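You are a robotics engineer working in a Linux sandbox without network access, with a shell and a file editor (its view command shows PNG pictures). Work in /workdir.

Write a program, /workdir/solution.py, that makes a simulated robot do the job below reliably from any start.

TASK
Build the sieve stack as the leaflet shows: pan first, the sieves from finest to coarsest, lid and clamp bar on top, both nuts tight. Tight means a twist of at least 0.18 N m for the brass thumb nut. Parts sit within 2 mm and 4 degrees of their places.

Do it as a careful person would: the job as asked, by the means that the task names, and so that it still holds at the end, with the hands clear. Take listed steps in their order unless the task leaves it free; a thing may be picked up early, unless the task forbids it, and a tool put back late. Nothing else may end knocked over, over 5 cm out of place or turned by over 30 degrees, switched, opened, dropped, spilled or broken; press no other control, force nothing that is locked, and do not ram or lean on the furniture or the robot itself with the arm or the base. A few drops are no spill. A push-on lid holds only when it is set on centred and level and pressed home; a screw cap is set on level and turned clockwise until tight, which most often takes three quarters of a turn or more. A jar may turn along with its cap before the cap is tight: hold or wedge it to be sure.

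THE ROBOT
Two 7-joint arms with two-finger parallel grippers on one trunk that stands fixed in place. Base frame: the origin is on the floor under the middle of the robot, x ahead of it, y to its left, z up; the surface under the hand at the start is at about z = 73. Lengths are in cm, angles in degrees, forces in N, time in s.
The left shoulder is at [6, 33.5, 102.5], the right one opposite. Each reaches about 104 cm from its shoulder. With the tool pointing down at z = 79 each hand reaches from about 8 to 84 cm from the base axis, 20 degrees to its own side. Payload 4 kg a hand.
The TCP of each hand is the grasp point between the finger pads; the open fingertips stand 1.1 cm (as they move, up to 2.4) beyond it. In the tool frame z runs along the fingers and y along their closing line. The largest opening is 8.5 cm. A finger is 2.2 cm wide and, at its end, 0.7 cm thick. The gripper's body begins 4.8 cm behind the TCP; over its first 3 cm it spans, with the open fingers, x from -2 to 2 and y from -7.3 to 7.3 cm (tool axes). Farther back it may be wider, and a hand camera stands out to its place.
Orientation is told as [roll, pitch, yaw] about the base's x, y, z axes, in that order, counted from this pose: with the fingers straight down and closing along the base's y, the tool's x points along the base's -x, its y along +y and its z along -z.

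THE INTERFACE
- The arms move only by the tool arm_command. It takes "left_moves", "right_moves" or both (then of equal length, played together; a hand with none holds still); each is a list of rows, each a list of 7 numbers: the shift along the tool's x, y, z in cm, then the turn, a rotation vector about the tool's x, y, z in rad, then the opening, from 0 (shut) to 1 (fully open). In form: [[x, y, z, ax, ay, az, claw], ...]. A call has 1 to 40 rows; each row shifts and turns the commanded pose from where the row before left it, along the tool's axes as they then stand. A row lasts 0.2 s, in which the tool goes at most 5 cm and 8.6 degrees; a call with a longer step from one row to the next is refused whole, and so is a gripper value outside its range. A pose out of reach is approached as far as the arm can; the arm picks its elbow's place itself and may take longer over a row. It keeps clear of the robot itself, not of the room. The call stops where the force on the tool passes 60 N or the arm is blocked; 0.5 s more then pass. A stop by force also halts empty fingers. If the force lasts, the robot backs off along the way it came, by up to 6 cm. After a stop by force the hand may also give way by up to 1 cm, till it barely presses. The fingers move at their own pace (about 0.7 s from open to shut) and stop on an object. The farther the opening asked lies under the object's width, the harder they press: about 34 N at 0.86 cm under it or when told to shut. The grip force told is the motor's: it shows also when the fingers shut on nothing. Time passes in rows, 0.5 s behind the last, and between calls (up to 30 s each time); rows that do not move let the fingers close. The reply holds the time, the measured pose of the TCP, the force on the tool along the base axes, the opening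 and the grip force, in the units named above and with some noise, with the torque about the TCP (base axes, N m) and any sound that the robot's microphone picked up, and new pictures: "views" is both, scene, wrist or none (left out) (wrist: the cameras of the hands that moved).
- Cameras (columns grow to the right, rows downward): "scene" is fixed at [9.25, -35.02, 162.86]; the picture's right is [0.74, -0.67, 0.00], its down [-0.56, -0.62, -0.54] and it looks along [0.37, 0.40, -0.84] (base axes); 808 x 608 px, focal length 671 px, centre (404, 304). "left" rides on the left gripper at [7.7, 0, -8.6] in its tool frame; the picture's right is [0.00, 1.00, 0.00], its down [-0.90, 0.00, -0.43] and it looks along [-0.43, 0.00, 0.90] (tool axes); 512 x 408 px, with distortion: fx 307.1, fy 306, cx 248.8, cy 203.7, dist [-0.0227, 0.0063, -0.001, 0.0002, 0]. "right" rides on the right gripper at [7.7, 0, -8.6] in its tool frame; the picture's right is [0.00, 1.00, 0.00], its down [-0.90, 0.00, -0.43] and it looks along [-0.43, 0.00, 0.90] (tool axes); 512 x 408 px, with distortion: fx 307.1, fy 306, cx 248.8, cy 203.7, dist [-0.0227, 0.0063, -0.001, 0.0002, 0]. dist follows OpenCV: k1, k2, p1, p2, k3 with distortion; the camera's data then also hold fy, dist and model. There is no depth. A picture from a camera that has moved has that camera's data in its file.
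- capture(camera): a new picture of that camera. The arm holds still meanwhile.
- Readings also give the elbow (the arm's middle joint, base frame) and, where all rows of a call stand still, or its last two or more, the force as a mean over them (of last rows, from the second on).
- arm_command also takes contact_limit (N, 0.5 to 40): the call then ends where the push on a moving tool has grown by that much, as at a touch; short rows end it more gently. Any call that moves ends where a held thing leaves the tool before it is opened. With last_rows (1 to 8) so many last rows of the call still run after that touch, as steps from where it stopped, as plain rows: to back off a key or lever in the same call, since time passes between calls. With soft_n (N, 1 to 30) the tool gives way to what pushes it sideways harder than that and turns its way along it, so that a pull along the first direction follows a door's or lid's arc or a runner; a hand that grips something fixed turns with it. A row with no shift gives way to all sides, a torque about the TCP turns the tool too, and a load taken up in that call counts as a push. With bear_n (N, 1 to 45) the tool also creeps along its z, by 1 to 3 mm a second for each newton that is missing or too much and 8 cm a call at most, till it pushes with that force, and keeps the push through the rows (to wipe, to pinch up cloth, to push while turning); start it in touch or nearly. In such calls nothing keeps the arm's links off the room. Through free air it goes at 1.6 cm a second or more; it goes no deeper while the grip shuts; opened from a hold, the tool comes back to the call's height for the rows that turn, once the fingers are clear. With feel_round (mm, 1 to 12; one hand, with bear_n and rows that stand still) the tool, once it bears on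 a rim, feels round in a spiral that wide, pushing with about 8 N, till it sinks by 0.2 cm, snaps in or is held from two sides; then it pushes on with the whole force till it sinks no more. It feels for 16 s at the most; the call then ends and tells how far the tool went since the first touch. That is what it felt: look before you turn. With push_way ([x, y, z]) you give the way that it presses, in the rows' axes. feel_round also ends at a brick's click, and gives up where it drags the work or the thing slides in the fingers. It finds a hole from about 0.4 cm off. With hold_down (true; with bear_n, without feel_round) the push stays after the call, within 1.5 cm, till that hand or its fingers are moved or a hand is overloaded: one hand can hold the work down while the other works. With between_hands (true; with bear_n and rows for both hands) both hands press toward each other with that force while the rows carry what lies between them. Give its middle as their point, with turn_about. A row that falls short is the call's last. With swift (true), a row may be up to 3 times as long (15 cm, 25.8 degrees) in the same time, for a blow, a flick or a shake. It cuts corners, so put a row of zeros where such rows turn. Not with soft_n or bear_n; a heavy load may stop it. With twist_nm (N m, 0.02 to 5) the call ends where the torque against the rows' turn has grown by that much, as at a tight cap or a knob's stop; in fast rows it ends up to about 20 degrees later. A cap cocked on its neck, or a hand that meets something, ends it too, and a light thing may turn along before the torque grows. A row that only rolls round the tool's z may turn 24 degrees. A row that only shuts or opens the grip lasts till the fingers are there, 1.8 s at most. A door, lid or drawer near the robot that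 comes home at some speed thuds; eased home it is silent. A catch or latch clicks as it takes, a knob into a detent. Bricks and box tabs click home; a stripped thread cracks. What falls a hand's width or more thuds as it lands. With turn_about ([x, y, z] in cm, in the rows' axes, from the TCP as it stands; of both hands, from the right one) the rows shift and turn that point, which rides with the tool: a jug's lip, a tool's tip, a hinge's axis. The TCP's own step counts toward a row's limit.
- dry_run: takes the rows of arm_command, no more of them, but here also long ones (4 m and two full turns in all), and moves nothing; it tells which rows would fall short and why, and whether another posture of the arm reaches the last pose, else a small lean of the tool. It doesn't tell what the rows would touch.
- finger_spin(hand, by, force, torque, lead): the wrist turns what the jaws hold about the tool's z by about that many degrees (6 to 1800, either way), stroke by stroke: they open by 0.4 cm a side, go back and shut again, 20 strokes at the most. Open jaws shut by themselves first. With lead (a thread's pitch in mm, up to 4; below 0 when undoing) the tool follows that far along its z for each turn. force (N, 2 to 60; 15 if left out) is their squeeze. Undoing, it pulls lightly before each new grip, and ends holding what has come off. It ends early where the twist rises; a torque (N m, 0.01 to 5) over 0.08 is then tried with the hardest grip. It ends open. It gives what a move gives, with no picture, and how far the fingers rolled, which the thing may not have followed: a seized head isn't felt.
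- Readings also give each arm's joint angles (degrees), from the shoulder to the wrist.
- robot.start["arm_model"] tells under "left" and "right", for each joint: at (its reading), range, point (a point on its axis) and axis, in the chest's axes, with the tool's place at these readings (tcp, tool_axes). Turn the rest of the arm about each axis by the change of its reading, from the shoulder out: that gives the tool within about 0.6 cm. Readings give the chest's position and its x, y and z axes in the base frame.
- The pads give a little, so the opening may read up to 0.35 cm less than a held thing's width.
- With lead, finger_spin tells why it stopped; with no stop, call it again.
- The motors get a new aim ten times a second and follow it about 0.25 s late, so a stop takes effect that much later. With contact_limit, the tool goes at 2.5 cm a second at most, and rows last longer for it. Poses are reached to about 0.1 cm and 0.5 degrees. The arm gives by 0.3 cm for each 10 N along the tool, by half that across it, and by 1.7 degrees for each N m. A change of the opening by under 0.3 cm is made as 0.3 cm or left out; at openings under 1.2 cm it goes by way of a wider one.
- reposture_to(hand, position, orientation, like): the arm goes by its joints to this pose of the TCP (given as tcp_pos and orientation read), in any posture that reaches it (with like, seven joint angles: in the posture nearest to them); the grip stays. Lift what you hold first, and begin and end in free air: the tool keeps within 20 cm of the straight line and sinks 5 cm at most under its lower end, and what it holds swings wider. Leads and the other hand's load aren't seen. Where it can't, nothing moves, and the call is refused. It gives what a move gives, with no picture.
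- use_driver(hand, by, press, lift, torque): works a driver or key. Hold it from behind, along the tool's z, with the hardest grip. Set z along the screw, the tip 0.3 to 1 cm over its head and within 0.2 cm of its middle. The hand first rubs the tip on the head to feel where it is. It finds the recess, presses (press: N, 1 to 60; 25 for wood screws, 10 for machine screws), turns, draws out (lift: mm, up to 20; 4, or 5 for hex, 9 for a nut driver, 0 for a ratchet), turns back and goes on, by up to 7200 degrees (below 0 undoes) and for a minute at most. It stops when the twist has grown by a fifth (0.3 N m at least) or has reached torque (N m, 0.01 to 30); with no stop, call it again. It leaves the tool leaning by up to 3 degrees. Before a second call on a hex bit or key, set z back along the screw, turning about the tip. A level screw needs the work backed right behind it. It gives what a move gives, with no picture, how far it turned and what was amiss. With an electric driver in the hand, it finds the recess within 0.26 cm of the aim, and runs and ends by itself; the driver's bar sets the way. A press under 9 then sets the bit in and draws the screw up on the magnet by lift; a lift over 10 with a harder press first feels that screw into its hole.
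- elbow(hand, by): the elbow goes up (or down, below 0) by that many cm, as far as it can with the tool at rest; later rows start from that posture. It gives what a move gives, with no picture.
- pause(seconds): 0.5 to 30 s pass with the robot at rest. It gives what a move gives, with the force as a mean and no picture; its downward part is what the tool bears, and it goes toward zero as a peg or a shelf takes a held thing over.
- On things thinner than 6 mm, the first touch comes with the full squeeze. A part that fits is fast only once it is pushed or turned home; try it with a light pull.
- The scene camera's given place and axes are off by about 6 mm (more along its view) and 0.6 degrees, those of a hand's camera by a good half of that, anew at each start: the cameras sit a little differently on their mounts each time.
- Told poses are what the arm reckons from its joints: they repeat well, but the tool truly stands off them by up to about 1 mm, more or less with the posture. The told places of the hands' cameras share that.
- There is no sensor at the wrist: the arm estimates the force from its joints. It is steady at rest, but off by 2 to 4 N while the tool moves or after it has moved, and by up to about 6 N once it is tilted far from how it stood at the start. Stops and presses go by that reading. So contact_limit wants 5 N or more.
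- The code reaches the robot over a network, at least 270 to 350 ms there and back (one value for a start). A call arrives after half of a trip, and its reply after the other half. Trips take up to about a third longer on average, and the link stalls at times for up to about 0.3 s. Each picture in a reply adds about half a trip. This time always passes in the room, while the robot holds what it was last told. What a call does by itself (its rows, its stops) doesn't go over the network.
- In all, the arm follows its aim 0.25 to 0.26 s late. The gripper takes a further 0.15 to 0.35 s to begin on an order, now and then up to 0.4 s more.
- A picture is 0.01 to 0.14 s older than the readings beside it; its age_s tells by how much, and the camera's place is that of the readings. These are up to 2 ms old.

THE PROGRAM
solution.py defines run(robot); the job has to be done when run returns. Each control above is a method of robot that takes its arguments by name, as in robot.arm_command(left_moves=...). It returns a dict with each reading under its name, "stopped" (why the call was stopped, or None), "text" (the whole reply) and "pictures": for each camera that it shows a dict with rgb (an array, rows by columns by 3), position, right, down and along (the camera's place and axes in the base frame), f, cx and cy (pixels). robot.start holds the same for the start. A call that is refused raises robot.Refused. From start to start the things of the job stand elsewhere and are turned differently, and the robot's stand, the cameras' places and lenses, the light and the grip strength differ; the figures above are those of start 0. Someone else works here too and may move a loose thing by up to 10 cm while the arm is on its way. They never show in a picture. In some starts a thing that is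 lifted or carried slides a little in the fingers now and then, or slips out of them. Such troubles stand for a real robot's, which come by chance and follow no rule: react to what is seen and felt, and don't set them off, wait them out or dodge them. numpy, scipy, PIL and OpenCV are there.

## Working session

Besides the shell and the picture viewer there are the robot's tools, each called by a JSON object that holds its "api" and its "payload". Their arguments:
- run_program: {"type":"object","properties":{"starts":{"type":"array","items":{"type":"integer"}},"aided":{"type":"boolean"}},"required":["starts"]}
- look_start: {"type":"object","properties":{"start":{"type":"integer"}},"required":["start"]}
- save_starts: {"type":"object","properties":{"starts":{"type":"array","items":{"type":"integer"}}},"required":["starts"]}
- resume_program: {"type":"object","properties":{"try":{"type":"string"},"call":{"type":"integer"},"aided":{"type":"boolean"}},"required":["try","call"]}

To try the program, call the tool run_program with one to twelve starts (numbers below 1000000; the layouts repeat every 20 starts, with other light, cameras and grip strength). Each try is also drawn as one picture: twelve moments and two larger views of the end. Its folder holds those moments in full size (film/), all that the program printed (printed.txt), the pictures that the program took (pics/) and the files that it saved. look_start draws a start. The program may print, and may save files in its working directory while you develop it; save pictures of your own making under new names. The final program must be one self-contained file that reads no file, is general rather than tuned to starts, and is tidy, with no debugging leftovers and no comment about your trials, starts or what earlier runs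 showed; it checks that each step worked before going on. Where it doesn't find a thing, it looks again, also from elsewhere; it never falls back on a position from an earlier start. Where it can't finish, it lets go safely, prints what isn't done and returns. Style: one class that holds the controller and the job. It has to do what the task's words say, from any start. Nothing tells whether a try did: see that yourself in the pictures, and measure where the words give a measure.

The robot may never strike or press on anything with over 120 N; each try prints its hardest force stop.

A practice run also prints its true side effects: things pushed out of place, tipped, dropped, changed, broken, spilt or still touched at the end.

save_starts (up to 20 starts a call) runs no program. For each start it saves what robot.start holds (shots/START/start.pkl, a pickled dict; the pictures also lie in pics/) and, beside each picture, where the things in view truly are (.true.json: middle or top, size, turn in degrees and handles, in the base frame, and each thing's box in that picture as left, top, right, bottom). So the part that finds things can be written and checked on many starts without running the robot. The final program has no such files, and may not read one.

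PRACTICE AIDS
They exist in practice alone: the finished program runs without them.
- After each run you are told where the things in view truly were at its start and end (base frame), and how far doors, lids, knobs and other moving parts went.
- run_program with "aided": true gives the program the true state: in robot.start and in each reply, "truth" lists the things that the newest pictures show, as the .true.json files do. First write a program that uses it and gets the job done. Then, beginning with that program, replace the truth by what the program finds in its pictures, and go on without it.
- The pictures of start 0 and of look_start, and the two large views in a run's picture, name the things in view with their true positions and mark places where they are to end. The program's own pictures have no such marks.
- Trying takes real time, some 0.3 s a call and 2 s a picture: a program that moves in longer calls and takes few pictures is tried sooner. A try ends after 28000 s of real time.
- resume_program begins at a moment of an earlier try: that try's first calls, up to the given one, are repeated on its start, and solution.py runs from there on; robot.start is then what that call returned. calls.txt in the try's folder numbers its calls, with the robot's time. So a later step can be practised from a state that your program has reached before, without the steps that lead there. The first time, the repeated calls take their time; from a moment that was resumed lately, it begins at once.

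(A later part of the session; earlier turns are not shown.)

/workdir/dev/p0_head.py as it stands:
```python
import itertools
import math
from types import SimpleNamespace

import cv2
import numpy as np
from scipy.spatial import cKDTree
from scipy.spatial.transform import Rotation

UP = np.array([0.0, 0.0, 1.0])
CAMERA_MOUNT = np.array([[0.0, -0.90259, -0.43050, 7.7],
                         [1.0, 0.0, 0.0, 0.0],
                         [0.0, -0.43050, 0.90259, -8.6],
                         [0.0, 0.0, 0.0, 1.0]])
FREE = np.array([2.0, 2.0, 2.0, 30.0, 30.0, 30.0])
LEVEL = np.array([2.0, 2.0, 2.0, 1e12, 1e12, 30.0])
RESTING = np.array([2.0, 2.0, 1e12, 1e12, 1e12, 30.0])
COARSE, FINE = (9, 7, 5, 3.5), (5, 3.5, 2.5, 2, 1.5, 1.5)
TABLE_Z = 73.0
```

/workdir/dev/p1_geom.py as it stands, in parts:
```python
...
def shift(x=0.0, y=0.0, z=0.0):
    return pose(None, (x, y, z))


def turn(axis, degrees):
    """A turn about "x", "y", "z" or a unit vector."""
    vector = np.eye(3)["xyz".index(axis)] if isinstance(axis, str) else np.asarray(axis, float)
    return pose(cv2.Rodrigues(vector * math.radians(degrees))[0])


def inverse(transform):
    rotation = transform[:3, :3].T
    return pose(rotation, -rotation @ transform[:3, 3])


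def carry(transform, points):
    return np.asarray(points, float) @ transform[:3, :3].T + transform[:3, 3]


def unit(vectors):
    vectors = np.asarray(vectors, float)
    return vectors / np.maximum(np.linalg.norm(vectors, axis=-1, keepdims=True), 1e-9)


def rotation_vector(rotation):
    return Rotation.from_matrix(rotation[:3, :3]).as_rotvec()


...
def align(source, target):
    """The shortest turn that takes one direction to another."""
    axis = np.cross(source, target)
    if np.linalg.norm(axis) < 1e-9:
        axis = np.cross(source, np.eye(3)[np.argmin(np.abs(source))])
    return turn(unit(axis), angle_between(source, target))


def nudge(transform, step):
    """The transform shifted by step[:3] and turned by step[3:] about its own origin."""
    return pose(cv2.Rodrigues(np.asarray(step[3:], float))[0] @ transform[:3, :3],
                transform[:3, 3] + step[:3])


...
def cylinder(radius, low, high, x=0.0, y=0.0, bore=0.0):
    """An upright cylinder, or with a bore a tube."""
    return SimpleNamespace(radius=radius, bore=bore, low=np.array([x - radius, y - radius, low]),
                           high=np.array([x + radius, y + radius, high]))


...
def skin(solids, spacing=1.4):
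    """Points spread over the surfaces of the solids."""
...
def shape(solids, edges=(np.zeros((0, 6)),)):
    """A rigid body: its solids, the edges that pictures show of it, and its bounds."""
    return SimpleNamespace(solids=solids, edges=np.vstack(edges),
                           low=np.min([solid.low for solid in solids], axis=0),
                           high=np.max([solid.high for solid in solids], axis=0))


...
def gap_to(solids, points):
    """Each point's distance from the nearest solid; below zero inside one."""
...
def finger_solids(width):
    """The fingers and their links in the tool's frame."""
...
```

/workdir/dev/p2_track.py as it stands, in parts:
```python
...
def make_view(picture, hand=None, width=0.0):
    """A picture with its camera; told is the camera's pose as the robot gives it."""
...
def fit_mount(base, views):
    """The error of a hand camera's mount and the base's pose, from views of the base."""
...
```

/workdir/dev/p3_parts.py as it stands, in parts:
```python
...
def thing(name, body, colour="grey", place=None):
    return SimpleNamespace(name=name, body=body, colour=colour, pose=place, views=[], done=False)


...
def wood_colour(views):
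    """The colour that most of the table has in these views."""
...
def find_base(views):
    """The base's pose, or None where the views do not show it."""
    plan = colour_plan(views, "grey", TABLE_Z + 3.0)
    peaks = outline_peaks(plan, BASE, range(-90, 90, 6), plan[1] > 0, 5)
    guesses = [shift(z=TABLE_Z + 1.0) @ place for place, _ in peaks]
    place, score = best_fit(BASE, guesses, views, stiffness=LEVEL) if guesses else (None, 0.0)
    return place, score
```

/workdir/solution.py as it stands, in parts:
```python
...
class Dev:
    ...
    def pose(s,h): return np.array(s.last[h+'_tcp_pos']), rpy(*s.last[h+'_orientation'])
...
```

```bash
cd /workdir && python3 - <<'E'
s=open('dev/p0_head.py').read()
s=s.replace('import itertools','import functools\nimport itertools')
open('dev/p0_head.py','w').write(s)
E
cat > dev/p4_plan.py <<'E'
# ---------------------------------------------------------------- reach, clearance and routes

SIDE = {"left": 1, "right": -1}
UPPER_ARM, FOREARM, HAND_LENGTH = 42.08, 31.44, 30.95
DOWN = turn("y", 180)
HAND_BODY = [cylinder(3.8, -14.0, -10.0), cylinder(4.7, -35.0, -14.0), box((-5.4, -3.0), (-1.5, 1.5), (-12.0, -8.3)),
             box((3.5, 9.8), (-1.25, 1.25), (-12.2, -8.3)), box((3.5, 7.2), (-4.55, 4.55), (-16.5, -14.2))]
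IDLE_HAND = shape([cylinder(11.0, -36.0, 3.0)])
COMFORT = 1.5


@functools.lru_cache(maxsize=None)
def hand_cloud(width):
    """Points on the hand's surface in the tool's frame."""
    return skin(finger_solids(width) + HAND_BODY)


def shoulder(hand):
    return np.array([6.0, 33.5 * SIDE[hand], 102.5])


def posture(hand, tools):
    """For each tool pose, with the elbow up: how far the wrist is from the shoulder, its bend and its roll."""
    line_out = tools[:, :3, 3] - HAND_LENGTH * tools[:, :3, 2] - shoulder(hand)
    reach = np.linalg.norm(line_out, axis=1)
    axis = unit(line_out)
    along = (UPPER_ARM ** 2 - FOREARM ** 2 + reach ** 2) / (2 * reach)
    lifted = np.array([-0.2, 0.2 * SIDE[hand], 1.0])
    lifted = unit(lifted - (axis @ lifted)[:, None] * axis) * np.sqrt(np.maximum(UPPER_ARM ** 2 - along ** 2, 0))[:, None]
    forearm = np.einsum("nij,ni->nj", tools[:, :3, :3], unit((reach - along)[:, None] * axis - lifted))
    return reach, np.degrees(np.arccos(np.clip(forearm[:, 2], -1, 1))), np.degrees(np.arctan2(forearm[:, 1], forearm[:, 0]))


def strain(hand, tools):
    """How awkward each tool pose is for the arm; infinite where it cannot take it."""
    reach, bend, roll = posture(hand, tools)
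    cost = ((np.maximum(reach - 68.0, 0) / 2.5) ** 2 + (np.maximum(30.0 - reach, 0) / 2.5) ** 2
            + (np.maximum(bend - 95.0, 0) / 8.0) ** 2 + (np.maximum(np.abs(roll) - 95.0, 0) / 25.0) ** 2)
    return np.where((reach < 72.8) & (reach > 25.5) & (bend < 112.0) & (np.abs(roll) < 155.0), cost, np.inf)


def within_reach(hand, tool):
    """The tool pose, drawn level toward the shoulder as far as the arm needs."""
    line_out = tool[:3, 3] - HAND_LENGTH * tool[:3, 2] - shoulder(hand)
    excess = np.linalg.norm(line_out[:2]) - math.sqrt(max(71.0 ** 2 - line_out[2] ** 2, 0.0))
    return shift(*(-max(excess, 0.0) * unit(line_out[:2]))) @ tool


def clearances(cloud, tools, obstacles):
    """The gap, up to COMFORT, that the cloud keeps from each obstacle at each tool pose."""
    result = np.empty((len(tools), len(obstacles)))
    for index, other in enumerate(obstacles):
        local = (inverse(other.pose) @ tools).astype(np.float32)
        points = local[:, :3, :3] @ cloud.T.astype(np.float32) + local[:, :3, 3:]
        near = np.ones(points[:, 0].shape, bool)
        for axis in range(3):
            near &= (points[:, axis] > other.body.low[axis] - COMFORT) & (points[:, axis] < other.body.high[axis] + COMFORT)
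        gaps = np.full(near.shape, COMFORT)
        gaps[near] = gap_to(other.body.solids, points.transpose(0, 2, 1)[near])
        result[:, index] = np.minimum(gaps.min(1), COMFORT)
    return result


def awkwardness(hand, stations, cloud, obstacles):
    """The cost of each option; stations lists, for each point of the motion, one tool pose an option."""
    cost = np.max([strain(hand, tools) for tools in stations], axis=0)
    able = np.isfinite(cost)
    if able.any():
        gaps = np.min([clearances(cloud, tools[able], obstacles) for tools in stations], axis=0)
        cost[able] += np.where(gaps.min(1) < 0.1, np.inf, (2.0 * (COMFORT - gaps) ** 2).sum(1))
    return cost


def viewpoint(target, distance, yaw, pitch=0.0, roll=0.0):
    """A tool pose whose camera has the target in plain view, clear of the fingers."""
    rotation = turn("z", yaw) @ turn("y", pitch) @ turn("x", roll) @ DOWN
    spot = CAMERA_MOUNT[:3, 3] + distance * np.array([-0.3, 0.0, 0.954])
    return shift(*(np.asarray(target) - carry(rotation, spot))) @ rotation


def to_state(tool):
    """A tool pose as place, lean from the vertical and spin, in which routes run straight."""
    lean = align(-UP, tool[:3, 2])
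    level = lean.T @ tool @ DOWN
    return np.r_[tool[:3, 3], rotation_vector(lean)[:2], math.atan2(level[1, 0], level[0, 0])]


def from_states(states):
    tools = np.tile(np.eye(4), (len(states), 1, 1))
    lean = Rotation.from_rotvec(np.c_[states[:, 3:5], np.zeros(len(states))])
    tools[:, :3, :3] = (lean * Rotation.from_rotvec(states[:, 5:] * UP)).as_matrix() @ DOWN[:3, :3]
    tools[:, :3, 3] = states[:, :3]
    return tools


def leg(start, end, step, parts=1):
    """Tool poses from one state to another, so many parts a row."""
    change = end - start
    count = parts * max(1, math.ceil(np.linalg.norm(change[:3]) / step),
                        math.ceil(math.degrees(np.linalg.norm(change[3:5]) + abs(change[5])) / 8.2))
    return from_states(start + change * np.arange(1, count + 1)[:, None] / count)


def straight(start, end, step=4.5):
    """Tool poses, one a row, along the short way between two poses."""
    first, last = to_state(start), to_state(end)
    last[5] -= math.tau * round((last[5] - first[5]) / math.tau)
    return list(leg(first, last, step))


def routes(hand, start, roll, goal, cloud, obstacles):
    """Clear ways from a tool pose, at which the wrist has that roll, to another; the shortest first."""
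    first, last = to_state(start), to_state(goal)
    rolls = np.unwrap(posture(hand, np.r_[[start], leg(first, last, 3.0)])[2], period=360.0)
    last[5] -= math.tau * round((rolls[-1] + 360.0 * round((roll - rolls[0]) / 360.0)) / 360.0)

    def corners(tool, state, back, floor):
        aside = shift(-back) @ tool
        above = shift(z=max(floor - carry(tool, cloud)[:, 2].min(), 0.0)) @ aside
        return [np.r_[place[:3, 3], state[3:]] for place in (aside, within_reach(hand, above))]

    options = []
    for floor, leave, arrive in itertools.product((7.0, 12.0, 17.0, 23.0), (0.0, 8.0), (0.0, 8.0)):
        states = ([first] + corners(start, first, leave, TABLE_Z + floor)
                  + corners(goal, last, arrive, TABLE_Z + floor)[::-1] + [last])
        legs = [(a, b) for a, b in zip(states, states[1:]) if np.abs(a - b).max() > 1e-9] or [(first, last)]
        options.append((round(sum(np.linalg.norm((a - b)[:3]) + 2.0 for a, b in legs), 6), legs))
    needed = np.minimum(clearances(cloud, np.array([start, goal]), obstacles).min(0) - 0.1, COMFORT - 0.3)
    for _, legs in sorted(dict(options).items()):
        tools = np.concatenate([leg(a, b, 4.5, parts=3) for a, b in legs])
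        if (clearances(cloud, tools, obstacles) >= needed).all():
            path = []
            for a, b in legs:
                path += path[-1:] + list(leg(a, b, 4.5))
            yield path


def rows_along(start, tools, width):
    """The rows of arm_command that lead from a tool pose through the others."""
    steps = [inverse(a) @ b for a, b in zip([start] + list(tools), tools)]
    return [[*map(float, step[:3, 3]), *map(float, rotation_vector(step)), min(width / 8.5, 1.0)] for step in steps]
E
cat > dev/p6_arm.py <<'E'
# ---------------------------------------------------------------- the controller

class SieveStacker:
    """Builds the sieve stack with both hands, steered by the hand cameras."""

    def __init__(self, robot):
        self.robot = robot
        self.readings = dict(robot.start)
        self.offset = {hand: np.zeros(3) for hand in SIDE}
        self.bias = {hand: np.zeros(3) for hand in SIDE}
        self.mount = {hand: np.eye(4) for hand in SIDE}
        self.wood = {}
        self.aim = {hand: self.measured(hand) for hand in SIDE}
        self.opening = {hand: 8.5 for hand in SIDE}
        self.load = {hand: None for hand in SIDE}
        self.table = thing("table", TABLE, place=shift(z=TABLE_Z))
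        self.base, self.board, self.leaflet = thing("base", BASE), thing("board", BOARD), thing("leaflet", LEAFLET)
        self.parts = []

    # ------------------------------------------------------------ moving and looking

    def measured(self, hand):
        """The tool's pose by the newest readings."""
        angles = self.readings[hand + "_orientation"]
        place = np.array(self.readings[hand + "_tcp_pos"]) + self.bias[hand]
        return pose(Rotation.from_euler("xyz", angles, degrees=True).as_matrix(), place) @ DOWN

    def wrist_roll(self, hand):
        return -SIDE[hand] * self.readings[hand + "_joint angles"][6]

    def command(self, control, **arguments):
        reply = getattr(self.robot, control)(**arguments)
        self.readings.update(reply)
        return reply

    def move(self, hand, tools, width=None, look=False, **options):
        """Takes the tool through the poses, one a row. The reply holds a view where one is asked for."""
        if width is not None:
            self.opening[hand] = width
        rows = rows_along(self.aim[hand], list(tools) + [tools[-1]] * look, self.opening[hand])
        while rows:
            batch, rows = rows[:40], rows[40:]
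            if look and not rows:
                options["views"] = "wrist"
            reply = self.command("arm_command", **{hand + "_moves": batch}, **options)
            if reply["stopped"]:
                break
        reply["view"] = self.view_of(hand, reply) if "views" in options else None
        reached = self.measured(hand)
        error = np.r_[reached[:3, 3] - tools[-1][:3, 3], rotation_vector(reached @ inverse(tools[-1]))]
        astray = reply["stopped"] or np.linalg.norm(error[:3]) > 0.5 or np.linalg.norm(error[3:]) > 0.03
        self.aim[hand] = reached if astray or "bear_n" in options else nudge(tools[-1], 0.5 * error)
        reply["arrived"] = not astray
        return reply

    def view_of(self, hand, reply):
        view = make_view(reply["pictures"][hand], hand, reply[hand + "_width"])
        self.calibrated(view)
        self.bias[hand] = view.tool[:3, 3] - reply[hand + "_tcp_pos"]
        return view

    def calibrated(self, view):
        """Puts the view's camera where it truly is."""
        told = shift(*self.offset[view.hand]) @ view.told
        view.camera, view.tool = told @ self.mount[view.hand], told @ inverse(CAMERA_MOUNT)
        view.wood = self.wood.get(view.hand)

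    def look(self, hand):
        return self.move(hand, [self.aim[hand]], look=True)["view"] or self.look(hand)

    def obstacles(self, hand, but=()):
        idle = thing("hand", IDLE_HAND, place=self.aim["left" if hand == "right" else "right"])
        things = [self.table, self.board, self.base, self.leaflet, idle] + self.parts
        return [other for other in things if other.pose is not None and not any(other is one for one in but)]

    def travel(self, hand, goal, width=None, look=False):
        """Moves the hand and its load to a pose by a clear way; None where there is none."""
        load = self.load[hand]
        widths = {round(self.readings[hand + "_width"] * 2) / 2} | ({width} if width else set())
        clouds = [hand_cloud(one) for one in widths] + ([carry(load.grip, skin(load.body.solids))] if load else [])
        ways = routes(hand, self.aim[hand], self.wrist_roll(hand), goal, np.vstack(clouds), self.obstacles(hand, [load]))
        for path in itertools.islice(ways, 5):
            rows = rows_along(self.aim[hand], path[::-(len(path) // 40 + 1)][::-1], self.opening[hand])
            if "every row is in reach" in self.robot.dry_run(**{hand + "_moves": rows})["text"]:
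                return self.move(hand, path, width, look)
        return None

    def look_from(self, hand, tools):
        """A view from each of the poses that the hand can get to."""
        views = []
        for tool in (within_reach(hand, tool) for tool in tools):
            if np.isfinite(awkwardness(hand, [tool[None]], hand_cloud(8.5), self.obstacles(hand)))[0]:
                reply = self.travel(hand, tool, look=True)
                if reply and reply["view"]:
                    views.append(reply["view"])
        return views

    def park(self, hand):
        """Takes the hand out of the other's way."""
        x, y = self.base.pose[:2, 3]
        spot = shift(min(x - 6.0, 42.0), y + 34.0 * SIDE[hand], TABLE_Z + 27.0) @ turn("z", 90 * SIDE[hand]) @ DOWN
        if np.linalg.norm(spot[:3, 3] - self.aim[hand][:3, 3]) > 3.0:
            self.travel(hand, spot)
E
cat > dev/harness.py <<'E'


import pickle, time as _time, traceback
class Logged:
    def __init__(s,robot):
        s._r=robot; s.log=[]; s.Refused=robot.Refused; s.tag=None
        s.start=robot.start
        if 'left_tcp_pos' not in s.start: s.start.update(robot.pause(seconds=.5))
        s.log.append(('start',None,{},dict(s.start)))
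    def __getattr__(s,name):
        f=getattr(s._r,name)
        def call(**k):
            try: r=f(**k)
            except Exception as e:
                print('   REFUSED',name,e); raise
            s.log.append((name,s.tag,k,dict(r)))
            if name=='dry_run':
                if 'every row is in reach' not in r['text']: print('   dry:',r['text'].replace('\n',' | ')[:400])
            elif r.get('stopped'): print('   [%d] stop:'%(len(s.log)-1),r['stopped'])
            return r
        return call
    def save(s): pickle.dump(s.log,open('log.pkl','wb'))
E
cat > dev/e7.py <<'E'
def run(robot):
    t0=_time.time(); print('wall start',_time.strftime('%H:%M:%S'))
    robot=Logged(robot); s=SieveStacker(robot); np.set_printoptions(precision=2,suppress=True,linewidth=200)
    truth=[]
    def note(r):
        for t in r.get('truth',[]):
            if not any(t['name']==u['name'] and np.linalg.norm(np.array(t['centre'])-u['centre'])<3 for u in truth): truth.append(t)
    try:
        note(robot.start); views={}
        for h in sorted(SIDE,key=lambda h:-abs(s.aim[h][1,3])):
            robot.tag='home'
            r=s.travel(h,shift(42,20*SIDE[h],106)@turn('z',25*SIDE[h])@DOWN,look=True)
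            print(h,'home',r and (r['arrived'],r['time_s'],r[h+'_joint angles'],r[h+'_elbow']))
            views[h]=[r['view']]; s.wood[h]=wood_colour(views[h]); s.calibrated(r['view'])
        s.base.pose,sc=max((find_base(v) for v in views.values()),key=lambda r:r[1]); print(s.base.pose[:3,3],sc)
        B=s.base.pose[:3,3]; s.board.pose=s.base.pose@shift(3)
        lf=[t for t in truth if 'leaflet' in t['name']]
        s.park('right')
        for h in SIDE:
            sg=SIDE[h]; robot.tag='calib'
            vs=s.look_from(h,[shift(B[0]-5,B[1]+5*sg,99)@turn('z',sg*y)@DOWN for y in (30,90,150,210)]
                +[viewpoint(B+(0,0,8),d,sg*y,p,r) for d,y,p,r in((27,150,-20,0),(30,100,0,20),(27,60,-20,0),(30,60,20,0),(30,30,0,-20))])
            print(h,len(vs),s.readings['time_s'])
            e,p,sc=fit_mount(s.base,vs); print(e[:3,3],np.degrees(rotation_vector(e)),p[:3,3],sc)
            robot.tag='survey'
            vs=s.look_from(h,[viewpoint(B+(x,sg*y,1),d,sg*w,p) for x,y,d,w,p in((15,7,35,25,0),(10,27,33,45,0),(3,33,32,90,8),(0,20,32,120,0))])
            print(h,len(vs),s.readings['time_s'])
            for c in robot.log: note(c[3])
            lf=[t for t in truth if 'leaflet' in t['name']]
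            if lf: s.leaflet.pose=shift(lf[0]['centre'][0],lf[0]['centre'][1],73)@turn('z',lf[0]['yaw']+90)@shift(-9.6)@turn('y',27)
            for t in sorted(truth,key=lambda t:t['centre'][1]*-sg):
                n=t['name']; C=np.array(t['centre'])
                if any(k in n for k in('base','board','leaflet')) or (('bar' in n and h=='right') or ('bar' not in n and (C[1]-B[1])*sg<0)): continue
                robot.tag=('close',n,tuple(C))
                opts=[[(15.5 if 'nut' in n else 17,y,0) for y in (90,60,120,40)]]
                if 'nut' in n: opts+=[[(17,y,-22) for y in (30,45,15,60)],[(17,y,-15) for y in (130,110,150,90)]]
                elif t['tilt']>2: opts+=[[(20,y,-15) for y in (30,45,15,60)]]
                for o in opts:
                    tools=np.array([viewpoint(C,d+1.5,sg*y,p) for d,y,p in o])
                    c=awkwardness(h,[tools],hand_cloud(8.5),s.obstacles(h))+np.arange(len(o))*.3
                    vs=s.look_from(h,[tools[c.argmin()]])
                    print(n,len(vs),c,s.readings['time_s'],s.readings[h+'_joint angles'],s.readings[h+'_elbow'],np.array(posture(h,s.aim[h][None])).ravel())
            s.park(h)
    except Exception: traceback.print_exc(file=__import__('sys').stdout)
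    robot.save(); print('wall',_time.time()-t0,_time.strftime('%H:%M:%S'))
E
cat > dev/build.sh <<'E'
#!/bin/bash
# usage: build.sh [extra files]
cd /workdir; : > solution.py
for f in dev/p[0-9]_*.py; do cat $f >> solution.py; case $f in *p6_*|*p7_*) echo >> solution.py;; *p9_*) ;; *) printf '\n\n' >> solution.py;; esac; done
for f in "$@"; do cat $f >> solution.py; done
python3 -m py_compile solution.py
E
chmod +x dev/build.sh; dev/build.sh dev/harness.py dev/e7.py
cat > dev/fake.py <<'E'
# kinematic stand-in to catch coding errors offline
import sys,pickle,json,numpy as np
sys.path.insert(0,'/workdir')
import solution as S
from scipy.spatial.transform import Rotation as Rot
class Fake:
    class Refused(Exception): pass
    def __init__(s,i):
        s.start=pickle.load(open(f'/workdir/shots/{i}/start.pkl','rb')); s.start['truth']=json.load(open(f'/workdir/shots/{i}/pics/000_scene.true.json'))['things']
        s.r=dict(s.start); s.t=0
        s.T={h:S.pose(Rot.from_euler('xyz',s.r[h+'_orientation'],degrees=True).as_matrix(),s.r[h+'_tcp_pos'])@S.DOWN for h in S.SIDE}
    def dry_run(s,**k): return {'text':'every row is in reach'}
    def arm_command(s,**k):
        r={'stopped':None,'pictures':{}}
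        for h in S.SIDE:
            for row in k.get(h+'_moves',[]):
                assert np.linalg.norm(row[:3])<=5 and np.degrees(np.linalg.norm(row[3:6]))<=8.6,row
                s.T[h]=s.T[h]@S.pose(Rot.from_rotvec(row[3:6]).as_matrix(),row[:3]); s.t+=.2
            if h+'_moves' in k:
                s.r[h+'_joint angles']=[0]*6+[-S.SIDE[h]*S.posture(h,s.T[h][None])[2][0].round()]
                if 'views' in k: r['pictures'][h]=s.start['pictures'][h]
            s.r[h+'_tcp_pos']=s.T[h][:3,3].copy(); s.r[h+'_orientation']=Rot.from_matrix((s.T[h]@S.DOWN)[:3,:3]).as_euler('xyz',degrees=True)
        s.t+=.85; s.r['time_s']=round(s.t,1); return {**s.r,**r}
def vo(self,hand,reply):
    v=S.make_view(reply['pictures'][hand],hand,8.5); self.calibrated(v); return v
S.SieveStacker.view_of=vo
S.Logged.save=lambda s:None
S.run(Fake(int(sys.argv[1])))
E
python3 dev/fake.py 0; python3 dev/fake.py 14
```

```text
wall start 10:00:22
right home (True, 1.9, [0, 0, 0, 0, 0, 0, np.float64(128.0)], [20.11, -53.1, 136.7])
left home (True, 3.7, [0, 0, 0, 0, 0, 0, np.float64(128.0)], [27.6, 34.9, 138.5])
[48.4   3.94 74.09] 0.791715952769482
left 8 27.5
[-0.  0.  0.] [-0.    0.06  0.03] [48.4   3.97 74.06] 0.8204179699239118
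left 4 35.9
medium sieve 1 [0.   0.88 0.6  3.29] 38.0 [0, 0, 0, 0, 0, 0, np.float64(84.0)] [27.6, 34.9, 138.5] [ 48.64  48.5  -83.97]
brass thumb nut 1 [0.   0.7  0.6  2.93] 39.9 [0, 0, 0, 0, 0, 0, np.float64(81.0)] [27.6, 34.9, 138.5] [ 59.85  59.04 -80.55]
brass thumb nut 1 [0.12 0.3  1.72 0.9 ] 42.9 [0, 0, 0, 0, 0, 0, np.float64(104.0)] [27.6, 34.9, 138.5] [  49.7    35.03 -103.75]
brass thumb nut 1 [0.  0.3 0.6 0.9] 47.2 [0, 0, 0, 0, 0, 0, np.float64(34.0)] [27.6, 34.9, 138.5] [ 65.94  81.8  -33.95]
coarse sieve 1 [0.   0.3  0.6  1.54] 49.6 [0, 0, 0, 0, 0, 0, np.float64(65.0)] [27.6, 34.9, 138.5] [ 42.8   41.67 -64.77]
finest sieve 1 [0.   0.36 0.6  1.99] 51.5 [0, 0, 0, 0, 0, 0, np.float64(71.0)] [27.6, 34.9, 138.5] [ 58.71  59.68 -70.96]
clamp bar 1 [0.   0.3  0.6  1.24] 53.3 [0, 0, 0, 0, 0, 0, np.float64(59.0)] [27.6, 34.9, 138.5] [ 63.94  66.34 -59.1 ]
right 7 75.9
[-0.  0.  0.] [-0.09 -0.41 -0.19] [48.73  3.88 73.12] 0.8117848379831235
right 4 84.9
brass thumb nut 1 [0.   0.77 0.6  3.1 ] 87.4 [0, 0, 0, 0, 0, 0, np.float64(82.0)] [20.11, -53.1, 136.7] [60.53 60.08 81.99]
brass thumb nut 1 [0.19 0.3  1.96 0.9 ] 90.4 [0, 0, 0, 0, 0, 0, np.float64(106.0)] [20.11, -53.1, 136.7] [ 50.11  34.98 105.79]
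brass thumb nut 1 [0.  0.3 0.6 0.9] 94.7 [0, 0, 0, 0, 0, 0, np.float64(35.0)] [20.11, -53.1, 136.7] [66.43 82.57 35.36]
fine sieve 1 [0.   0.4  0.6  2.13] 97.1 [0, 0, 0, 0, 0, 0, np.float64(73.0)] [20.11, -53.1, 136.7] [40.61 40.27 72.71]
sieve lid 1 [0.   0.34 0.6  1.89] 99.0 [0, 0, 0, 0, 0, 0, np.float64(70.0)] [20.11, -53.1, 136.7] [52.67 51.57 69.72]
bottom pan 1 [0.   0.3  0.6  1.32] 100.6 [0, 0, 0, 0, 0, 0, np.float64(61.0)] [20.11, -53.1, 136.7] [41.36 40.09 60.82]
wall 2.0772454738616943 10:00:24
wall start 10:00:24
left home (True, 1.9, [0, 0, 0, 0, 0, 0, np.float64(128.0)], [18.31, 35.81, 142.59])
right home (True, 3.7, [0, 0, 0, 0, 0, 0, np.float64(128.0)], [20.2, -30.81, 142.0])
[58.64 14.16 74.02] 0.7506050512591941
left 7 25.7
[-0.  0.  0.] [-0.11 -0.12 -0.06] [58.48 14.1  74.31] 0.7532605154394761
left 4 34.1
medium sieve 1 [0.   1.48 0.6  4.39] 36.1 [0, 0, 0, 0, 0, 0, np.float64(92.0)] [18.31, 35.81, 142.59] [ 53.82  54.4  -92.18]
brass thumb nut 1 [1.04 4.13 0.84 8.14] 38.0 [0, 0, 0, 0, 0, 0, np.float64(65.0)] [18.31, 35.81, 142.59] [ 69.23  76.46 -64.78]
brass thumb nut 1 [1.91 0.79 5.7  0.93] 41.5 [0, 0, 0, 0, 0, 0, np.float64(112.0)] [18.31, 35.81, 142.59] [  60.33   48.07 -112.46]
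brass thumb nut 1 [ inf 3.43  inf 1.32] 44.1 [0, 0, 0, 0, 0, 0, np.float64(84.0)] [18.31, 35.81, 142.59] [ 69.62  79.12 -83.69]
finest sieve 1 [0.33 2.02 0.62 5.12] 45.8 [0, 0, 0, 0, 0, 0, np.float64(86.0)] [18.31, 35.81, 142.59] [ 69.45  78.99 -85.77]
finest sieve 1 [2.02 0.91 5.17 0.95] 48.4 [0, 0, 0, 0, 0, 0, np.float64(115.0)] [18.31, 35.81, 142.59] [  63.63   61.65 -114.6 ]
coarse sieve 1 [0.   0.47 0.6  2.35] 52.1 [0, 0, 0, 0, 0, 0, np.float64(75.0)] [18.31, 35.81, 142.59] [ 44.25  43.46 -75.19]
coarse sieve 1 [0.2  0.3  2.04 0.9 ] 55.1 [0, 0, 0, 0, 0, 0, np.float64(106.0)] [18.31, 35.81, 142.59] [  37.5    32.82 -106.05]
clamp bar 1 [0.62 1.91 0.77 4.4 ] 60.0 [0, 0, 0, 0, 0, 0, np.float64(73.0)] [18.31, 35.81, 142.59] [ 69.97  79.38 -72.56]
right 7 82.8
[ 0.01  0.01 -0.02] [-0.16 -0.34 -0.16] [58.8  13.98 73.81] 0.7928805648856235
right 4 91.6
sieve lid 1 [0.   0.51 0.6  2.49] 93.8 [0, 0, 0, 0, 0, 0, np.float64(76.0)] [20.2, -30.81, 142.0] [64.05 67.34 76.3 ]
sieve lid 1 [0.9  0.41 3.3  0.9 ] 96.5 [0, 0, 0, 0, 0, 0, np.float64(103.0)] [20.2, -30.81, 142.0] [ 59.75  57.54 103.36]
brass thumb nut 1 [0.   0.3  0.6  1.45] 99.1 [0, 0, 0, 0, 0, 0, np.float64(63.0)] [20.2, -30.81, 142.0] [52.49 49.28 63.22]
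brass thumb nut 1 [0.  0.3 0.6 0.9] 102.2 [0, 0, 0, 0, 0, 0, np.float64(84.0)] [20.2, -30.81, 142.0] [46.66 38.26 84.35]
brass thumb nut 1 [0.  0.3 0.6 0.9] 106.4 [0, 0, 0, 0, 0, 0, np.float64(18.0)] [20.2, -30.81, 142.0] [60.83 75.14 18.18]
fine sieve 1 [0.   0.34 0.6  1.74] 108.9 [0, 0, 0, 0, 0, 0, np.float64(64.0)] [20.2, -30.81, 142.0] [67.39 73.94 64.33]
bottom pan 1 [0.   0.3  0.6  1.06] 110.7 [0, 0, 0, 0, 0, 0, np.float64(55.0)] [20.2, -30.81, 142.0] [57.81 58.04 54.57]
wall 2.3052163124084473 10:00:26
```

{"api": "run_program", "payload": {"starts": [0,9,14,16], "aided": true}}

```text
start 0: the program ran to its end; ended at 127 s after 82 calls; force stops 0; side effects: none; picture: runs/008_start0/film.png
truly, at the start (base frame, cm): bottom pan middle [43.0, -18.4, 75.7], turned 19.0 degrees; finest sieve middle [61.9, 19.2, 75.7], turned 8.0 degrees; fine sieve middle [44.4, -30.5, 75.7], turned 107.0 degrees; medium sieve middle [52.3, 38.3, 75.7], turned -161.0 degrees; coarse sieve middle [45.5, 21.5, 75.7], turned -75.0 degrees; sieve lid middle [56.1, -21.2, 75.2], turned 59.0 degrees; clamp bar middle [61.4, 1.8, 74.6], turned -55.0 degrees; brass thumb nut middle [64.9, 29.9, 74.5], turned 148.0 degrees; brass thumb nut middle [65.6, -31.3, 74.5], turned 82.0 degrees; grader base middle [48.5, 4.0, 83.9], turned -90.0 degrees; sieves board middle [51.5, 4.0, 73.5], turned -90.0 degrees; sieve stack leaflet middle [84.5, 6.7, 86.3], turned -103.0 degrees
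truly, at the end (base frame, cm): bottom pan middle [43.0, -18.4, 75.7], turned 19.0 degrees; finest sieve middle [61.9, 19.2, 75.7], turned 8.0 degrees; fine sieve middle [44.4, -30.5, 75.7], turned 107.0 degrees; medium sieve middle [52.3, 38.3, 75.7], turned -161.0 degrees; coarse sieve middle [45.5, 21.5, 75.7], turned -75.0 degrees; sieve lid middle [56.1, -21.2, 75.2], turned 59.0 degrees; clamp bar middle [61.4, 1.8, 74.6], turned -55.0 degrees; brass thumb nut middle [64.9, 29.9, 74.5], turned 148.0 degrees; brass thumb nut middle [65.6, -31.3, 74.5], turned 82.0 degrees; grader base middle [48.5, 4.0, 83.9], turned -90.0 degrees; sieves board middle [51.5, 4.0, 73.5], turned -90.0 degrees
wall start 10:01:21
right home (True, 2.1, [-31.1, 28.2, -78.7, 90.5, 27.9, 84.5, 105.8], [22.0, -43.91, 139.9])
left home (True, 4.5, [-9.4, 13.6, -37.1, 91.4, 8.6, 77.9, 126.3], [15.29, 35.2, 143.51])
[48.45  3.89 74.11] 0.7596528956572801
left 8 34.3
[0.06 0.07 0.14] [0.   0.23 0.04] [48.52  4.1  73.96] 0.739701116946062
left 4 45.2
medium sieve 1 [0.   0.88 0.6  3.29] 47.8 [-22.6, 36.6, -20.3, 97.7, 15.9, 48.5, 85.3] [28.79, 43.11, 136.4] [ 48.66  48.46 -84.05]
brass thumb nut 1 [0.   0.7  0.6  2.93] 50.4 [-8.7, 51.5, -18.4, 71.3, 16.6, 59.8, 78.4] [38.4, 38.49, 128.81] [ 59.86  59.05 -80.56]
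brass thumb nut 1 [0.12 0.3  1.72 0.9 ] 54.3 [0.0, 41.1, -18.1, 95.8, 47.6, 37.0, 101.1] [33.5, 33.59, 134.31] [  49.73   35.13 -103.86]
brass thumb nut 1 [0.  0.3 0.6 0.9] 59.0 [6.9, 57.6, -3.3, 53.7, 12.5, 80.3, 37.5] [41.29, 29.31, 125.08] [ 65.85  81.52 -33.83]
coarse sieve 1 [0.   0.3  0.6  1.54] 62.0 [-1.1, 30.1, -20.2, 110.3, 15.4, 42.0, 62.2] [26.9, 34.01, 139.0] [ 42.76  41.62 -64.67]
finest sieve 1 [0.   0.36 0.6  1.99] 64.4 [1.9, 47.6, -18.9, 74.5, 16.0, 60.7, 67.2] [36.92, 32.48, 131.0] [ 58.73  59.74 -71.03]
clamp bar 1 [0.   0.3  0.6  1.24] 66.8 [20.2, 55.2, -17.7, 59.6, 15.7, 67.4, 53.5] [38.5, 21.58, 126.69] [ 63.98  66.45 -59.15]
right 7 94.1
[-0.3   0.03 -0.88] [-0.14  0.04 -0.06] [48.45  3.99 74.07] 0.785919801755515
right 4 105.8
brass thumb nut 1 [0.   0.77 0.6  3.1 ] 108.7 [-19.9, 58.1, -42.2, 68.9, 38.5, 66.7, 66.7] [39.09, -45.72, 125.09] [60.58 60.17 81.93]
brass thumb nut 1 [0.19 0.3  1.96 0.9 ] 112.5 [-16.0, 48.2, -43.3, 94.8, 67.6, 49.7, 90.4] [35.71, -42.31, 130.8] [ 50.06  34.83 105.93]
brass thumb nut 1 [0.  0.3 0.6 0.9] 117.2 [-3.0, 61.3, -27.8, 51.1, 32.7, 85.4, 29.3] [42.71, -35.49, 122.88] [66.4  82.53 35.48]
fine sieve 1 [0.   0.4  0.6  2.13] 120.2 [-33.3, 35.9, -49.0, 114.0, 37.3, 46.8, 52.9] [25.89, -46.98, 136.8] [40.55 40.11 72.67]
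sieve lid 1 [0.   0.34 0.6  1.89] 122.7 [-14.1, 47.9, -44.2, 88.7, 37.2, 59.0, 49.4] [35.81, -41.19, 130.99] [52.71 51.64 69.63]
bottom pan 1 [0.   0.3  0.6  1.32] 124.9 [-13.8, 36.0, -47.2, 112.6, 36.2, 47.2, 36.1] [29.5, -39.5, 136.79] [41.33 40.05 60.65]
wall 118.20364880561829 10:03:19

start 9: the program ran to its end; ended at 133 s after 84 calls; force stops 0; side effects: none; picture: runs/008_start9/film.png
truly, at the start (base frame, cm): bottom pan middle [57.3, -6.1, 75.7], turned -76.0 degrees; finest sieve middle [48.6, 24.7, 75.5], turned 105.0 degrees; fine sieve middle [50.9, -19.3, 75.7], turned -60.0 degrees; medium sieve middle [66.8, 46.6, 75.4], turned 86.0 degrees; coarse sieve middle [50.7, 38.3, 75.7], turned 106.0 degrees; sieve lid middle [70.0, -8.0, 75.2], turned -18.0 degrees; clamp bar middle [70.0, 9.0, 74.6], turned -90.0 degrees; brass thumb nut middle [75.5, 35.5, 74.5], turned 85.0 degrees; brass thumb nut middle [60.5, -18.0, 75.0], turned 164.0 degrees; grader base middle [58.5, 9.0, 83.9], turned -90.0 degrees; sieves board middle [61.5, 9.0, 73.5], turned -90.0 degrees
truly, at the end (base frame, cm): bottom pan middle [57.3, -6.1, 75.7], turned -76.0 degrees; finest sieve middle [48.6, 24.7, 75.5], turned 105.0 degrees; fine sieve middle [50.9, -19.3, 75.7], turned -60.0 degrees; medium sieve middle [66.8, 46.6, 75.4], turned 86.0 degrees; coarse sieve middle [50.7, 38.3, 75.7], turned 106.0 degrees; clamp bar middle [70.0, 9.0, 74.6], turned -90.0 degrees; brass thumb nut middle [75.5, 35.5, 74.5], turned 85.0 degrees; brass thumb nut middle [60.5, -18.0, 75.0], turned 164.0 degrees; grader base middle [58.5, 9.0, 83.9], turned -90.0 degrees
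wall start 10:01:19
right home (True, 2.0, [-19.1, 16.2, -50.7, 91.2, 12.7, 78.4, 122.1], [16.4, -37.39, 143.0])
left home (True, 4.3, [-17.2, 15.6, -47.9, 91.2, 11.6, 78.3, 123.0], [16.09, 36.89, 143.1])
[58.55  8.57 74.29] 0.5817509388875505
left 7 30.8
[0.31 0.12 0.32] [0.01 0.27 0.31] [58.55  9.12 73.9 ] 0.6157574175904881
left 4 41.9
medium sieve 1 [0.   1.83 0.6  5.  ] 44.7 [-24.9, 55.8, -24.5, 59.1, 21.3, 68.8, 92.6] [37.2, 48.12, 126.39] [ 63.92  67.65 -95.9 ]
medium sieve 1 [3.24 1.45  inf 1.09] 47.4 [-18.0, 46.2, -24.3, 75.9, 36.1, 57.8, 102.8] [34.51, 42.88, 131.81] [  57.96   55.41 -106.09]
coarse sieve 1 [0.   0.85 0.6  3.23] 50.0 [-27.4, 36.0, -26.6, 101.1, 20.6, 47.7, 81.0] [27.48, 44.8, 136.71] [ 47.07  46.86 -83.58]
brass thumb nut 1 [0.96 3.54 0.81 7.27] 52.9 [-8.4, 65.3, -15.8, 39.3, 14.8, 76.8, 58.4] [43.71, 39.08, 120.2] [ 69.18  76.29 -58.86]
brass thumb nut 1 [1.27 0.55 4.31 0.9 ] 56.8 [-2.5, 54.2, -18.8, 67.0, 41.7, 53.3, 104.7] [39.9, 35.01, 127.3] [  61.49   51.36 -107.59]
brass thumb nut 1 [ inf  inf  inf 2.04] 59.8 [1.6, 68.0, -13.2, 31.4, 27.1, 84.0, 79.5] [45.0, 32.49, 118.3] [ 70.72  83.52 -79.59]
finest sieve 1 [0.   0.33 0.6  1.84] 62.8 [-8.8, 33.6, -24.7, 105.5, 19.2, 45.0, 64.0] [28.71, 37.09, 137.7] [ 45.01  43.77 -69.06]
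finest sieve 1 [0.05 0.3  1.45 0.9 ] 66.3 [-2.7, 26.8, -32.3, 116.1, 43.3, 40.4, 90.7] [24.61, 34.5, 140.2] [  39.58   35.52 -100.7 ]
clamp bar 1 [0.12 0.93 0.6  2.89] 71.6 [12.2, 63.9, -22.2, 41.2, 20.3, 77.6, 63.1] [42.99, 25.61, 121.23] [ 68.89  76.54 -67.93]
right 7 99.5
[-0.02  0.01  0.29] [-0.33  0.02 -0.09] [58.59  8.97 74.03] 0.6165833068191074
right 4 110.5
fine sieve 1 [0.   0.3  0.6  1.61] 113.0 [-4.8, 37.7, -29.3, 99.0, 23.0, 49.3, 55.3] [31.39, -35.69, 135.91] [48.28 47.09 65.94]
brass thumb nut 1 [0.   0.34 0.6  1.88] 115.0 [-1.8, 49.4, -27.3, 78.8, 24.1, 57.7, 59.7] [37.69, -34.59, 130.11] [57.11 55.34 69.56]
brass thumb nut 1 [0.   0.3  0.84 0.9 ] 118.7 [9.6, 41.9, -26.7, 96.5, 54.4, 46.2, 82.3] [33.59, -29.0, 134.0] [49.58 38.83 93.17]
brass thumb nut 1 [0.  0.3 0.6 0.9] 123.3 [14.1, 56.4, -13.5, 57.2, 18.1, 81.8, 22.2] [40.0, -24.99, 125.89] [64.8  81.3  24.34]
sieve lid 1 [0.27 1.23 0.63 3.26] 126.4 [12.8, 64.2, -23.9, 39.9, 21.9, 78.8, 61.7] [42.99, -25.2, 121.0] [69.28 77.94 67.28]
bottom pan 1 [3.24 0.3  0.63 1.26] 129.8 [10.1, 51.0, -31.3, 72.4, 26.7, 63.6, 76.3] [38.12, -27.9, 129.2] [59.68 60.61 90.08]
wall 126.66828346252441 10:03:26

start 14: the program ran to its end; ended at 138 s after 86 calls; force stops 0; side effects: none; picture: runs/008_start14/film.png
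truly, at the start (base frame, cm): bottom pan middle [53.4, -1.0, 75.7], turned 5.0 degrees; finest sieve middle [74.2, 31.4, 75.6], turned 175.0 degrees; fine sieve middle [66.9, -5.7, 75.7], turned 158.0 degrees; medium sieve middle [56.3, 45.2, 75.7], turned -111.0 degrees; coarse sieve middle [48.3, 31.3, 75.5], turned -93.0 degrees; sieve lid middle [68.2, -22.7, 75.1], turned -15.0 degrees; clamp bar middle [72.7, 14.0, 74.6], turned 145.0 degrees; brass thumb nut middle [74.7, 43.0, 74.5], turned 107.0 degrees; brass thumb nut middle [54.3, -13.6, 75.0], turned -16.0 degrees; grader base middle [58.5, 14.0, 83.9], turned -90.0 degrees; sieves board middle [61.5, 14.0, 73.5], turned -90.0 degrees
truly, at the end (base frame, cm): bottom pan middle [53.4, -1.0, 75.7], turned 5.0 degrees; finest sieve middle [74.2, 31.4, 75.6], turned 175.0 degrees; fine sieve middle [66.9, -5.7, 75.7], turned 158.0 degrees; medium sieve middle [56.3, 45.2, 75.7], turned -111.0 degrees; coarse sieve middle [48.3, 31.3, 75.5], turned -93.0 degrees; sieve lid middle [68.2, -22.7, 75.1], turned -15.0 degrees; clamp bar middle [72.7, 14.0, 74.6], turned 145.0 degrees; brass thumb nut middle [74.7, 43.0, 74.5], turned 107.0 degrees; brass thumb nut middle [54.3, -13.6, 75.0], turned -16.0 degrees; grader base middle [58.5, 14.0, 83.9], turned -90.0 degrees
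5, 91.6, 5.2, 77.5, 129.7], [14.51, 33.61, 143.68])
right home (True, 4.5, [2.7, 11.5, -20.8, 91.7, 4.2, 77.4, 130.8], [14.21, -33.2, 143.81])
[58.35 14.14 74.24] 0.7803215547506506
left 7 31.4
[-0.02 -0.1   0.37] [-0.03 -0.17  0.34] [58.47 14.03 73.91] 0.7709845388685099
left 4 42.7
medium sieve 1 [0.   1.48 0.6  4.39] 45.2 [-22.3, 40.8, -10.5, 86.6, 8.5, 53.1, 99.3] [31.2, 43.88, 134.4] [ 53.75  54.2  -92.16]
brass thumb nut 1 [1.04 4.13 0.84 8.14] 47.6 [-11.0, 64.9, -2.3, 38.6, 2.1, 76.7, 69.5] [43.31, 40.79, 120.29] [ 69.26  76.57 -64.8 ]
brass thumb nut 1 [1.91 0.79 5.7  0.93] 51.5 [-3.8, 51.3, -5.9, 70.4, 28.2, 45.5, 118.3] [38.7, 35.7, 128.9] [  60.29   48.01 -112.48]
brass thumb nut 1 [ inf 3.43  inf 1.32] 54.7 [-1.2, 64.6, 0.6, 37.9, 14.9, 77.4, 88.4] [44.0, 34.4, 120.5] [ 69.59  78.97 -83.62]
finest sieve 1 [0.33 2.02 0.62 5.12] 56.8 [-2.7, 63.4, -7.1, 37.5, 6.3, 79.6, 88.5] [43.51, 35.29, 121.41] [ 69.53  79.32 -86.  ]
finest sieve 1 [2.02 0.91 5.17 0.95] 60.0 [3.5, 51.4, -9.9, 60.7, 22.7, 61.1, 115.9] [38.8, 31.5, 128.81] [  63.6    61.54 -114.5 ]
coarse sieve 1 [0.   0.47 0.6  2.35] 64.2 [-4.9, 30.6, -6.0, 107.2, 4.8, 42.5, 86.1] [27.31, 35.4, 138.71] [ 44.28  43.55 -75.06]
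coarse sieve 1 [0.2  0.3  2.04 0.9 ] 67.7 [1.8, 21.2, -11.9, 120.5, 29.3, 30.6, 113.1] [21.11, 33.1, 141.8] [  37.46   32.75 -105.85]
clamp bar 1 [0.62 1.91 0.77 4.4 ] 73.3 [12.3, 65.2, -6.8, 35.6, 6.4, 79.8, 73.7] [43.39, 25.41, 120.2] [ 70.06  79.76 -72.6 ]
right 7 100.0
[-0.1  -0.21 -0.19] [-0.29 -0.06 -0.05] [58.56 14.07 74.04] 0.7867643575497267
right 4 112.1
sieve lid 1 [0.   0.51 0.6  2.49] 115.0 [2.6, 54.2, -10.8, 59.4, 9.6, 67.3, 77.2] [40.0, -31.99, 127.19] [64.09 67.48 76.3 ]
sieve lid 1 [0.9  0.41 3.3  0.9 ] 118.3 [10.1, 46.8, -13.9, 72.5, 28.1, 57.9, 101.3] [36.2, -28.21, 131.4] [ 59.72  57.44 103.25]
brass thumb nut 1 [0.   0.3  0.6  1.45] 121.5 [12.4, 41.6, -11.0, 90.1, 9.7, 49.5, 63.1] [33.28, -27.6, 134.01] [52.55 49.52 63.27]
brass thumb nut 1 [0.  0.3 0.6 0.9] 125.0 [29.2, 36.3, -8.2, 102.9, 41.5, 39.4, 82.1] [28.01, -21.29, 136.41] [46.75 38.41 84.49]
brass thumb nut 1 [0.  0.3 0.6 0.9] 129.7 [27.3, 49.6, 3.7, 70.1, 3.5, 74.0, 24.1] [34.69, -18.81, 129.7] [60.83 75.16 18.24]
fine sieve 1 [0.   0.34 0.6  1.74] 132.6 [19.4, 58.4, -8.5, 48.6, 7.8, 73.4, 63.8] [39.9, -21.59, 124.59] [67.36 73.88 64.19]
bottom pan 1 [0.   0.3  0.6  1.06] 135.0 [27.9, 44.6, -7.7, 78.2, 6.7, 57.5, 52.9] [32.3, -19.7, 132.51] [57.75 57.91 54.45]
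wall 127.25384902954102 10:03:23

start 16: the program ran to its end; ended at 147 s after 89 calls; force stops 0; side effects: none; picture: runs/008_start16/film.png
truly, at the start (base frame, cm): bottom pan middle [34.5, -6.5, 75.7], turned -4.0 degrees; finest sieve middle [51.1, 30.0, 75.7], turned 139.0 degrees; fine sieve middle [35.0, -19.1, 75.7], turned 122.0 degrees; medium sieve middle [35.2, 45.8, 75.7], turned 176.0 degrees; coarse sieve middle [33.9, 30.3, 75.7], turned -108.0 degrees; sieve lid middle [54.5, -5.8, 75.0], turned 115.0 degrees; clamp bar middle [51.4, 12.6, 74.6], turned 77.0 degrees; brass thumb nut middle [54.5, 41.0, 74.6], turned -58.0 degrees; brass thumb nut middle [29.9, 2.1, 75.0], turned -37.0 degrees; grader base middle [38.5, 14.0, 83.9], turned -90.0 degrees; sieves board middle [41.5, 14.0, 73.5], turned -90.0 degrees; sieve stack leaflet middle [76.1, 9.2, 86.3], turned -79.0 degrees
truly, at the end (base frame, cm): bottom pan middle [34.5, -6.5, 75.7], turned -4.0 degrees; finest sieve middle [51.1, 30.0, 75.7], turned 139.0 degrees; fine sieve middle [35.0, -19.1, 75.7], turned 122.0 degrees; medium sieve middle [35.2, 45.8, 75.7], turned 176.0 degrees; coarse sieve middle [33.9, 30.3, 75.7], turned -108.0 degrees; sieve lid middle [54.5, -5.8, 75.0], turned 115.0 degrees; clamp bar middle [51.4, 12.6, 74.6], turned 77.0 degrees; brass thumb nut middle [54.5, 41.0, 74.6], turned -58.0 degrees; brass thumb nut middle [29.9, 2.1, 75.0], turned -37.0 degrees; grader base middle [38.5, 14.0, 83.9], turned -90.0 degrees; sieves board middle [41.5, 14.0, 73.5], turned -90.0 degrees
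wall start 10:01:18
left home (True, 10.3, [11.7, 10.8, -9.8, 92.1, 1.9, 77.1, 133.2], [13.71, 31.99, 143.77])
right home (True, 12.8, [10.2, 11.0, -11.7, 91.9, 2.4, 77.6, 132.6], [13.81, -32.2, 143.79])
[38.6  13.59 74.42] 0.6727980763817504
left 9 44.9
[ 0.16 -0.22  0.44] [-0.14  0.38  0.06] [38.48 14.   73.89] 0.7247954670310786
left 4 56.3
medium sieve 1 [0.   1.3  0.6  4.04] 59.0 [-40.3, 22.3, -16.3, 124.2, 10.4, 34.8, 106.7] [17.7, 43.58, 141.51] [ 35.16  37.15 -90.78]
brass thumb nut 1 [0.   1.08 0.6  3.68] 61.5 [-21.2, 40.6, -14.2, 93.7, 12.7, 47.0, 91.7] [31.2, 43.4, 134.5] [ 50.63  47.76 -86.9 ]
brass thumb nut 1 [0.   0.3  1.17 0.9 ] 65.2 [-8.4, 29.7, -8.1, 118.3, 49.6, 18.8, 106.7] [26.38, 36.6, 139.11] [ 38.62  24.78 -94.65]
brass thumb nut 1 [0.  0.3 0.6 0.9] 70.0 [1.0, 43.3, 5.2, 84.4, 9.5, 61.9, 47.6] [34.9, 33.0, 133.1] [ 55.01  65.28 -34.9 ]
coarse sieve 1 [0.   0.31 0.6  1.68] 73.0 [-10.9, 17.1, -14.4, 132.9, 8.6, 30.6, 79.8] [17.9, 35.89, 142.71] [ 30.82  32.06 -66.88]
finest sieve 1 [0.   0.47 0.6  2.36] 75.3 [-6.7, 33.6, -11.3, 101.6, 8.8, 45.8, 81.1] [29.0, 36.18, 137.61] [ 47.05  46.45 -75.22]
clamp bar 1 [0.   0.3  0.6  1.32] 77.9 [14.8, 38.4, -11.1, 94.3, 9.3, 48.3, 60.3] [31.28, 26.89, 135.51] [ 50.63  48.26 -60.88]
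right 8 107.5
[ 0.25 -0.18  0.22] [ 0.05 -0.08  0.12] [38.43 13.92 73.97] 0.821141406533963
right 4 119.1
fine sieve 1 [0.   0.3  0.6  1.13] 121.7 [23.5, 19.7, 2.1, 127.5, -1.6, 32.5, 69.9] [19.3, -27.8, 142.1] [34.03 33.26 56.57]
bottom pan 1 [0.   0.3  0.6  0.91] 123.9 [42.5, 25.6, 2.7, 116.3, -1.9, 37.9, 51.5] [19.79, -21.1, 140.39] [40.04 38.17 47.26]
sieve lid 1 [0.   0.3  0.6  1.19] 126.5 [29.0, 43.8, 3.1, 81.1, -2.6, 55.5, 64.8] [31.78, -19.39, 132.8] [56.32 55.53 58.16]
sieve lid 1 [0.01 0.3  1.12 0.9 ] 130.1 [36.8, 38.5, -3.1, 88.1, 21.0, 49.8, 97.6] [27.3, -17.72, 135.41] [53.49 50.05 97.62]
brass thumb nut 1 [0.   0.3  0.6  1.02] 134.3 [55.8, 30.7, 3.3, 112.4, -2.7, 36.9, 39.1] [18.49, -15.49, 138.68] [42.15 37.25 39.59]
brass thumb nut 1 [0.  0.3 0.6 0.9] 138.1 [74.8, 34.4, 2.8, 106.3, 27.4, 47.7, 57.3] [12.68, -10.2, 137.21] [45.2  46.01 63.81]
brass thumb nut 1 [0.   0.3   inf 2.17] 142.9 [64.1, 40.5, 15.3, 90.9, -11.2, 65.4, 5.1] [18.49, -8.61, 134.41] [52.49 64.7  -1.92]
wall 132.77261900901794 10:03:31
```

```bash
cd /workdir
python3 - <<'E'
s=open('dev/e7.py').read()
s=s.replace("                    print(n,len(vs),c,s.readings['time_s'],s.readings[h+'_joint angles'],s.readings[h+'_elbow'],np.array(posture(h,s.aim[h][None])).ravel())\n","                    if not vs: print(n,'no view',c)\n")
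s=s.replace("            print(h,'home',r and (r['arrived'],r['time_s'],r[h+'_joint angles'],r[h+'_elbow']))\n","")
open('dev/e7.py','w').write(s)
E
dev/build.sh dev/harness.py dev/e7.py; df -h /workdir | tail -1; du -sh runs/008_start0
```

```text
/dev/vda        252G  1.9G   80G   3% /
41M	runs/008_start0
```

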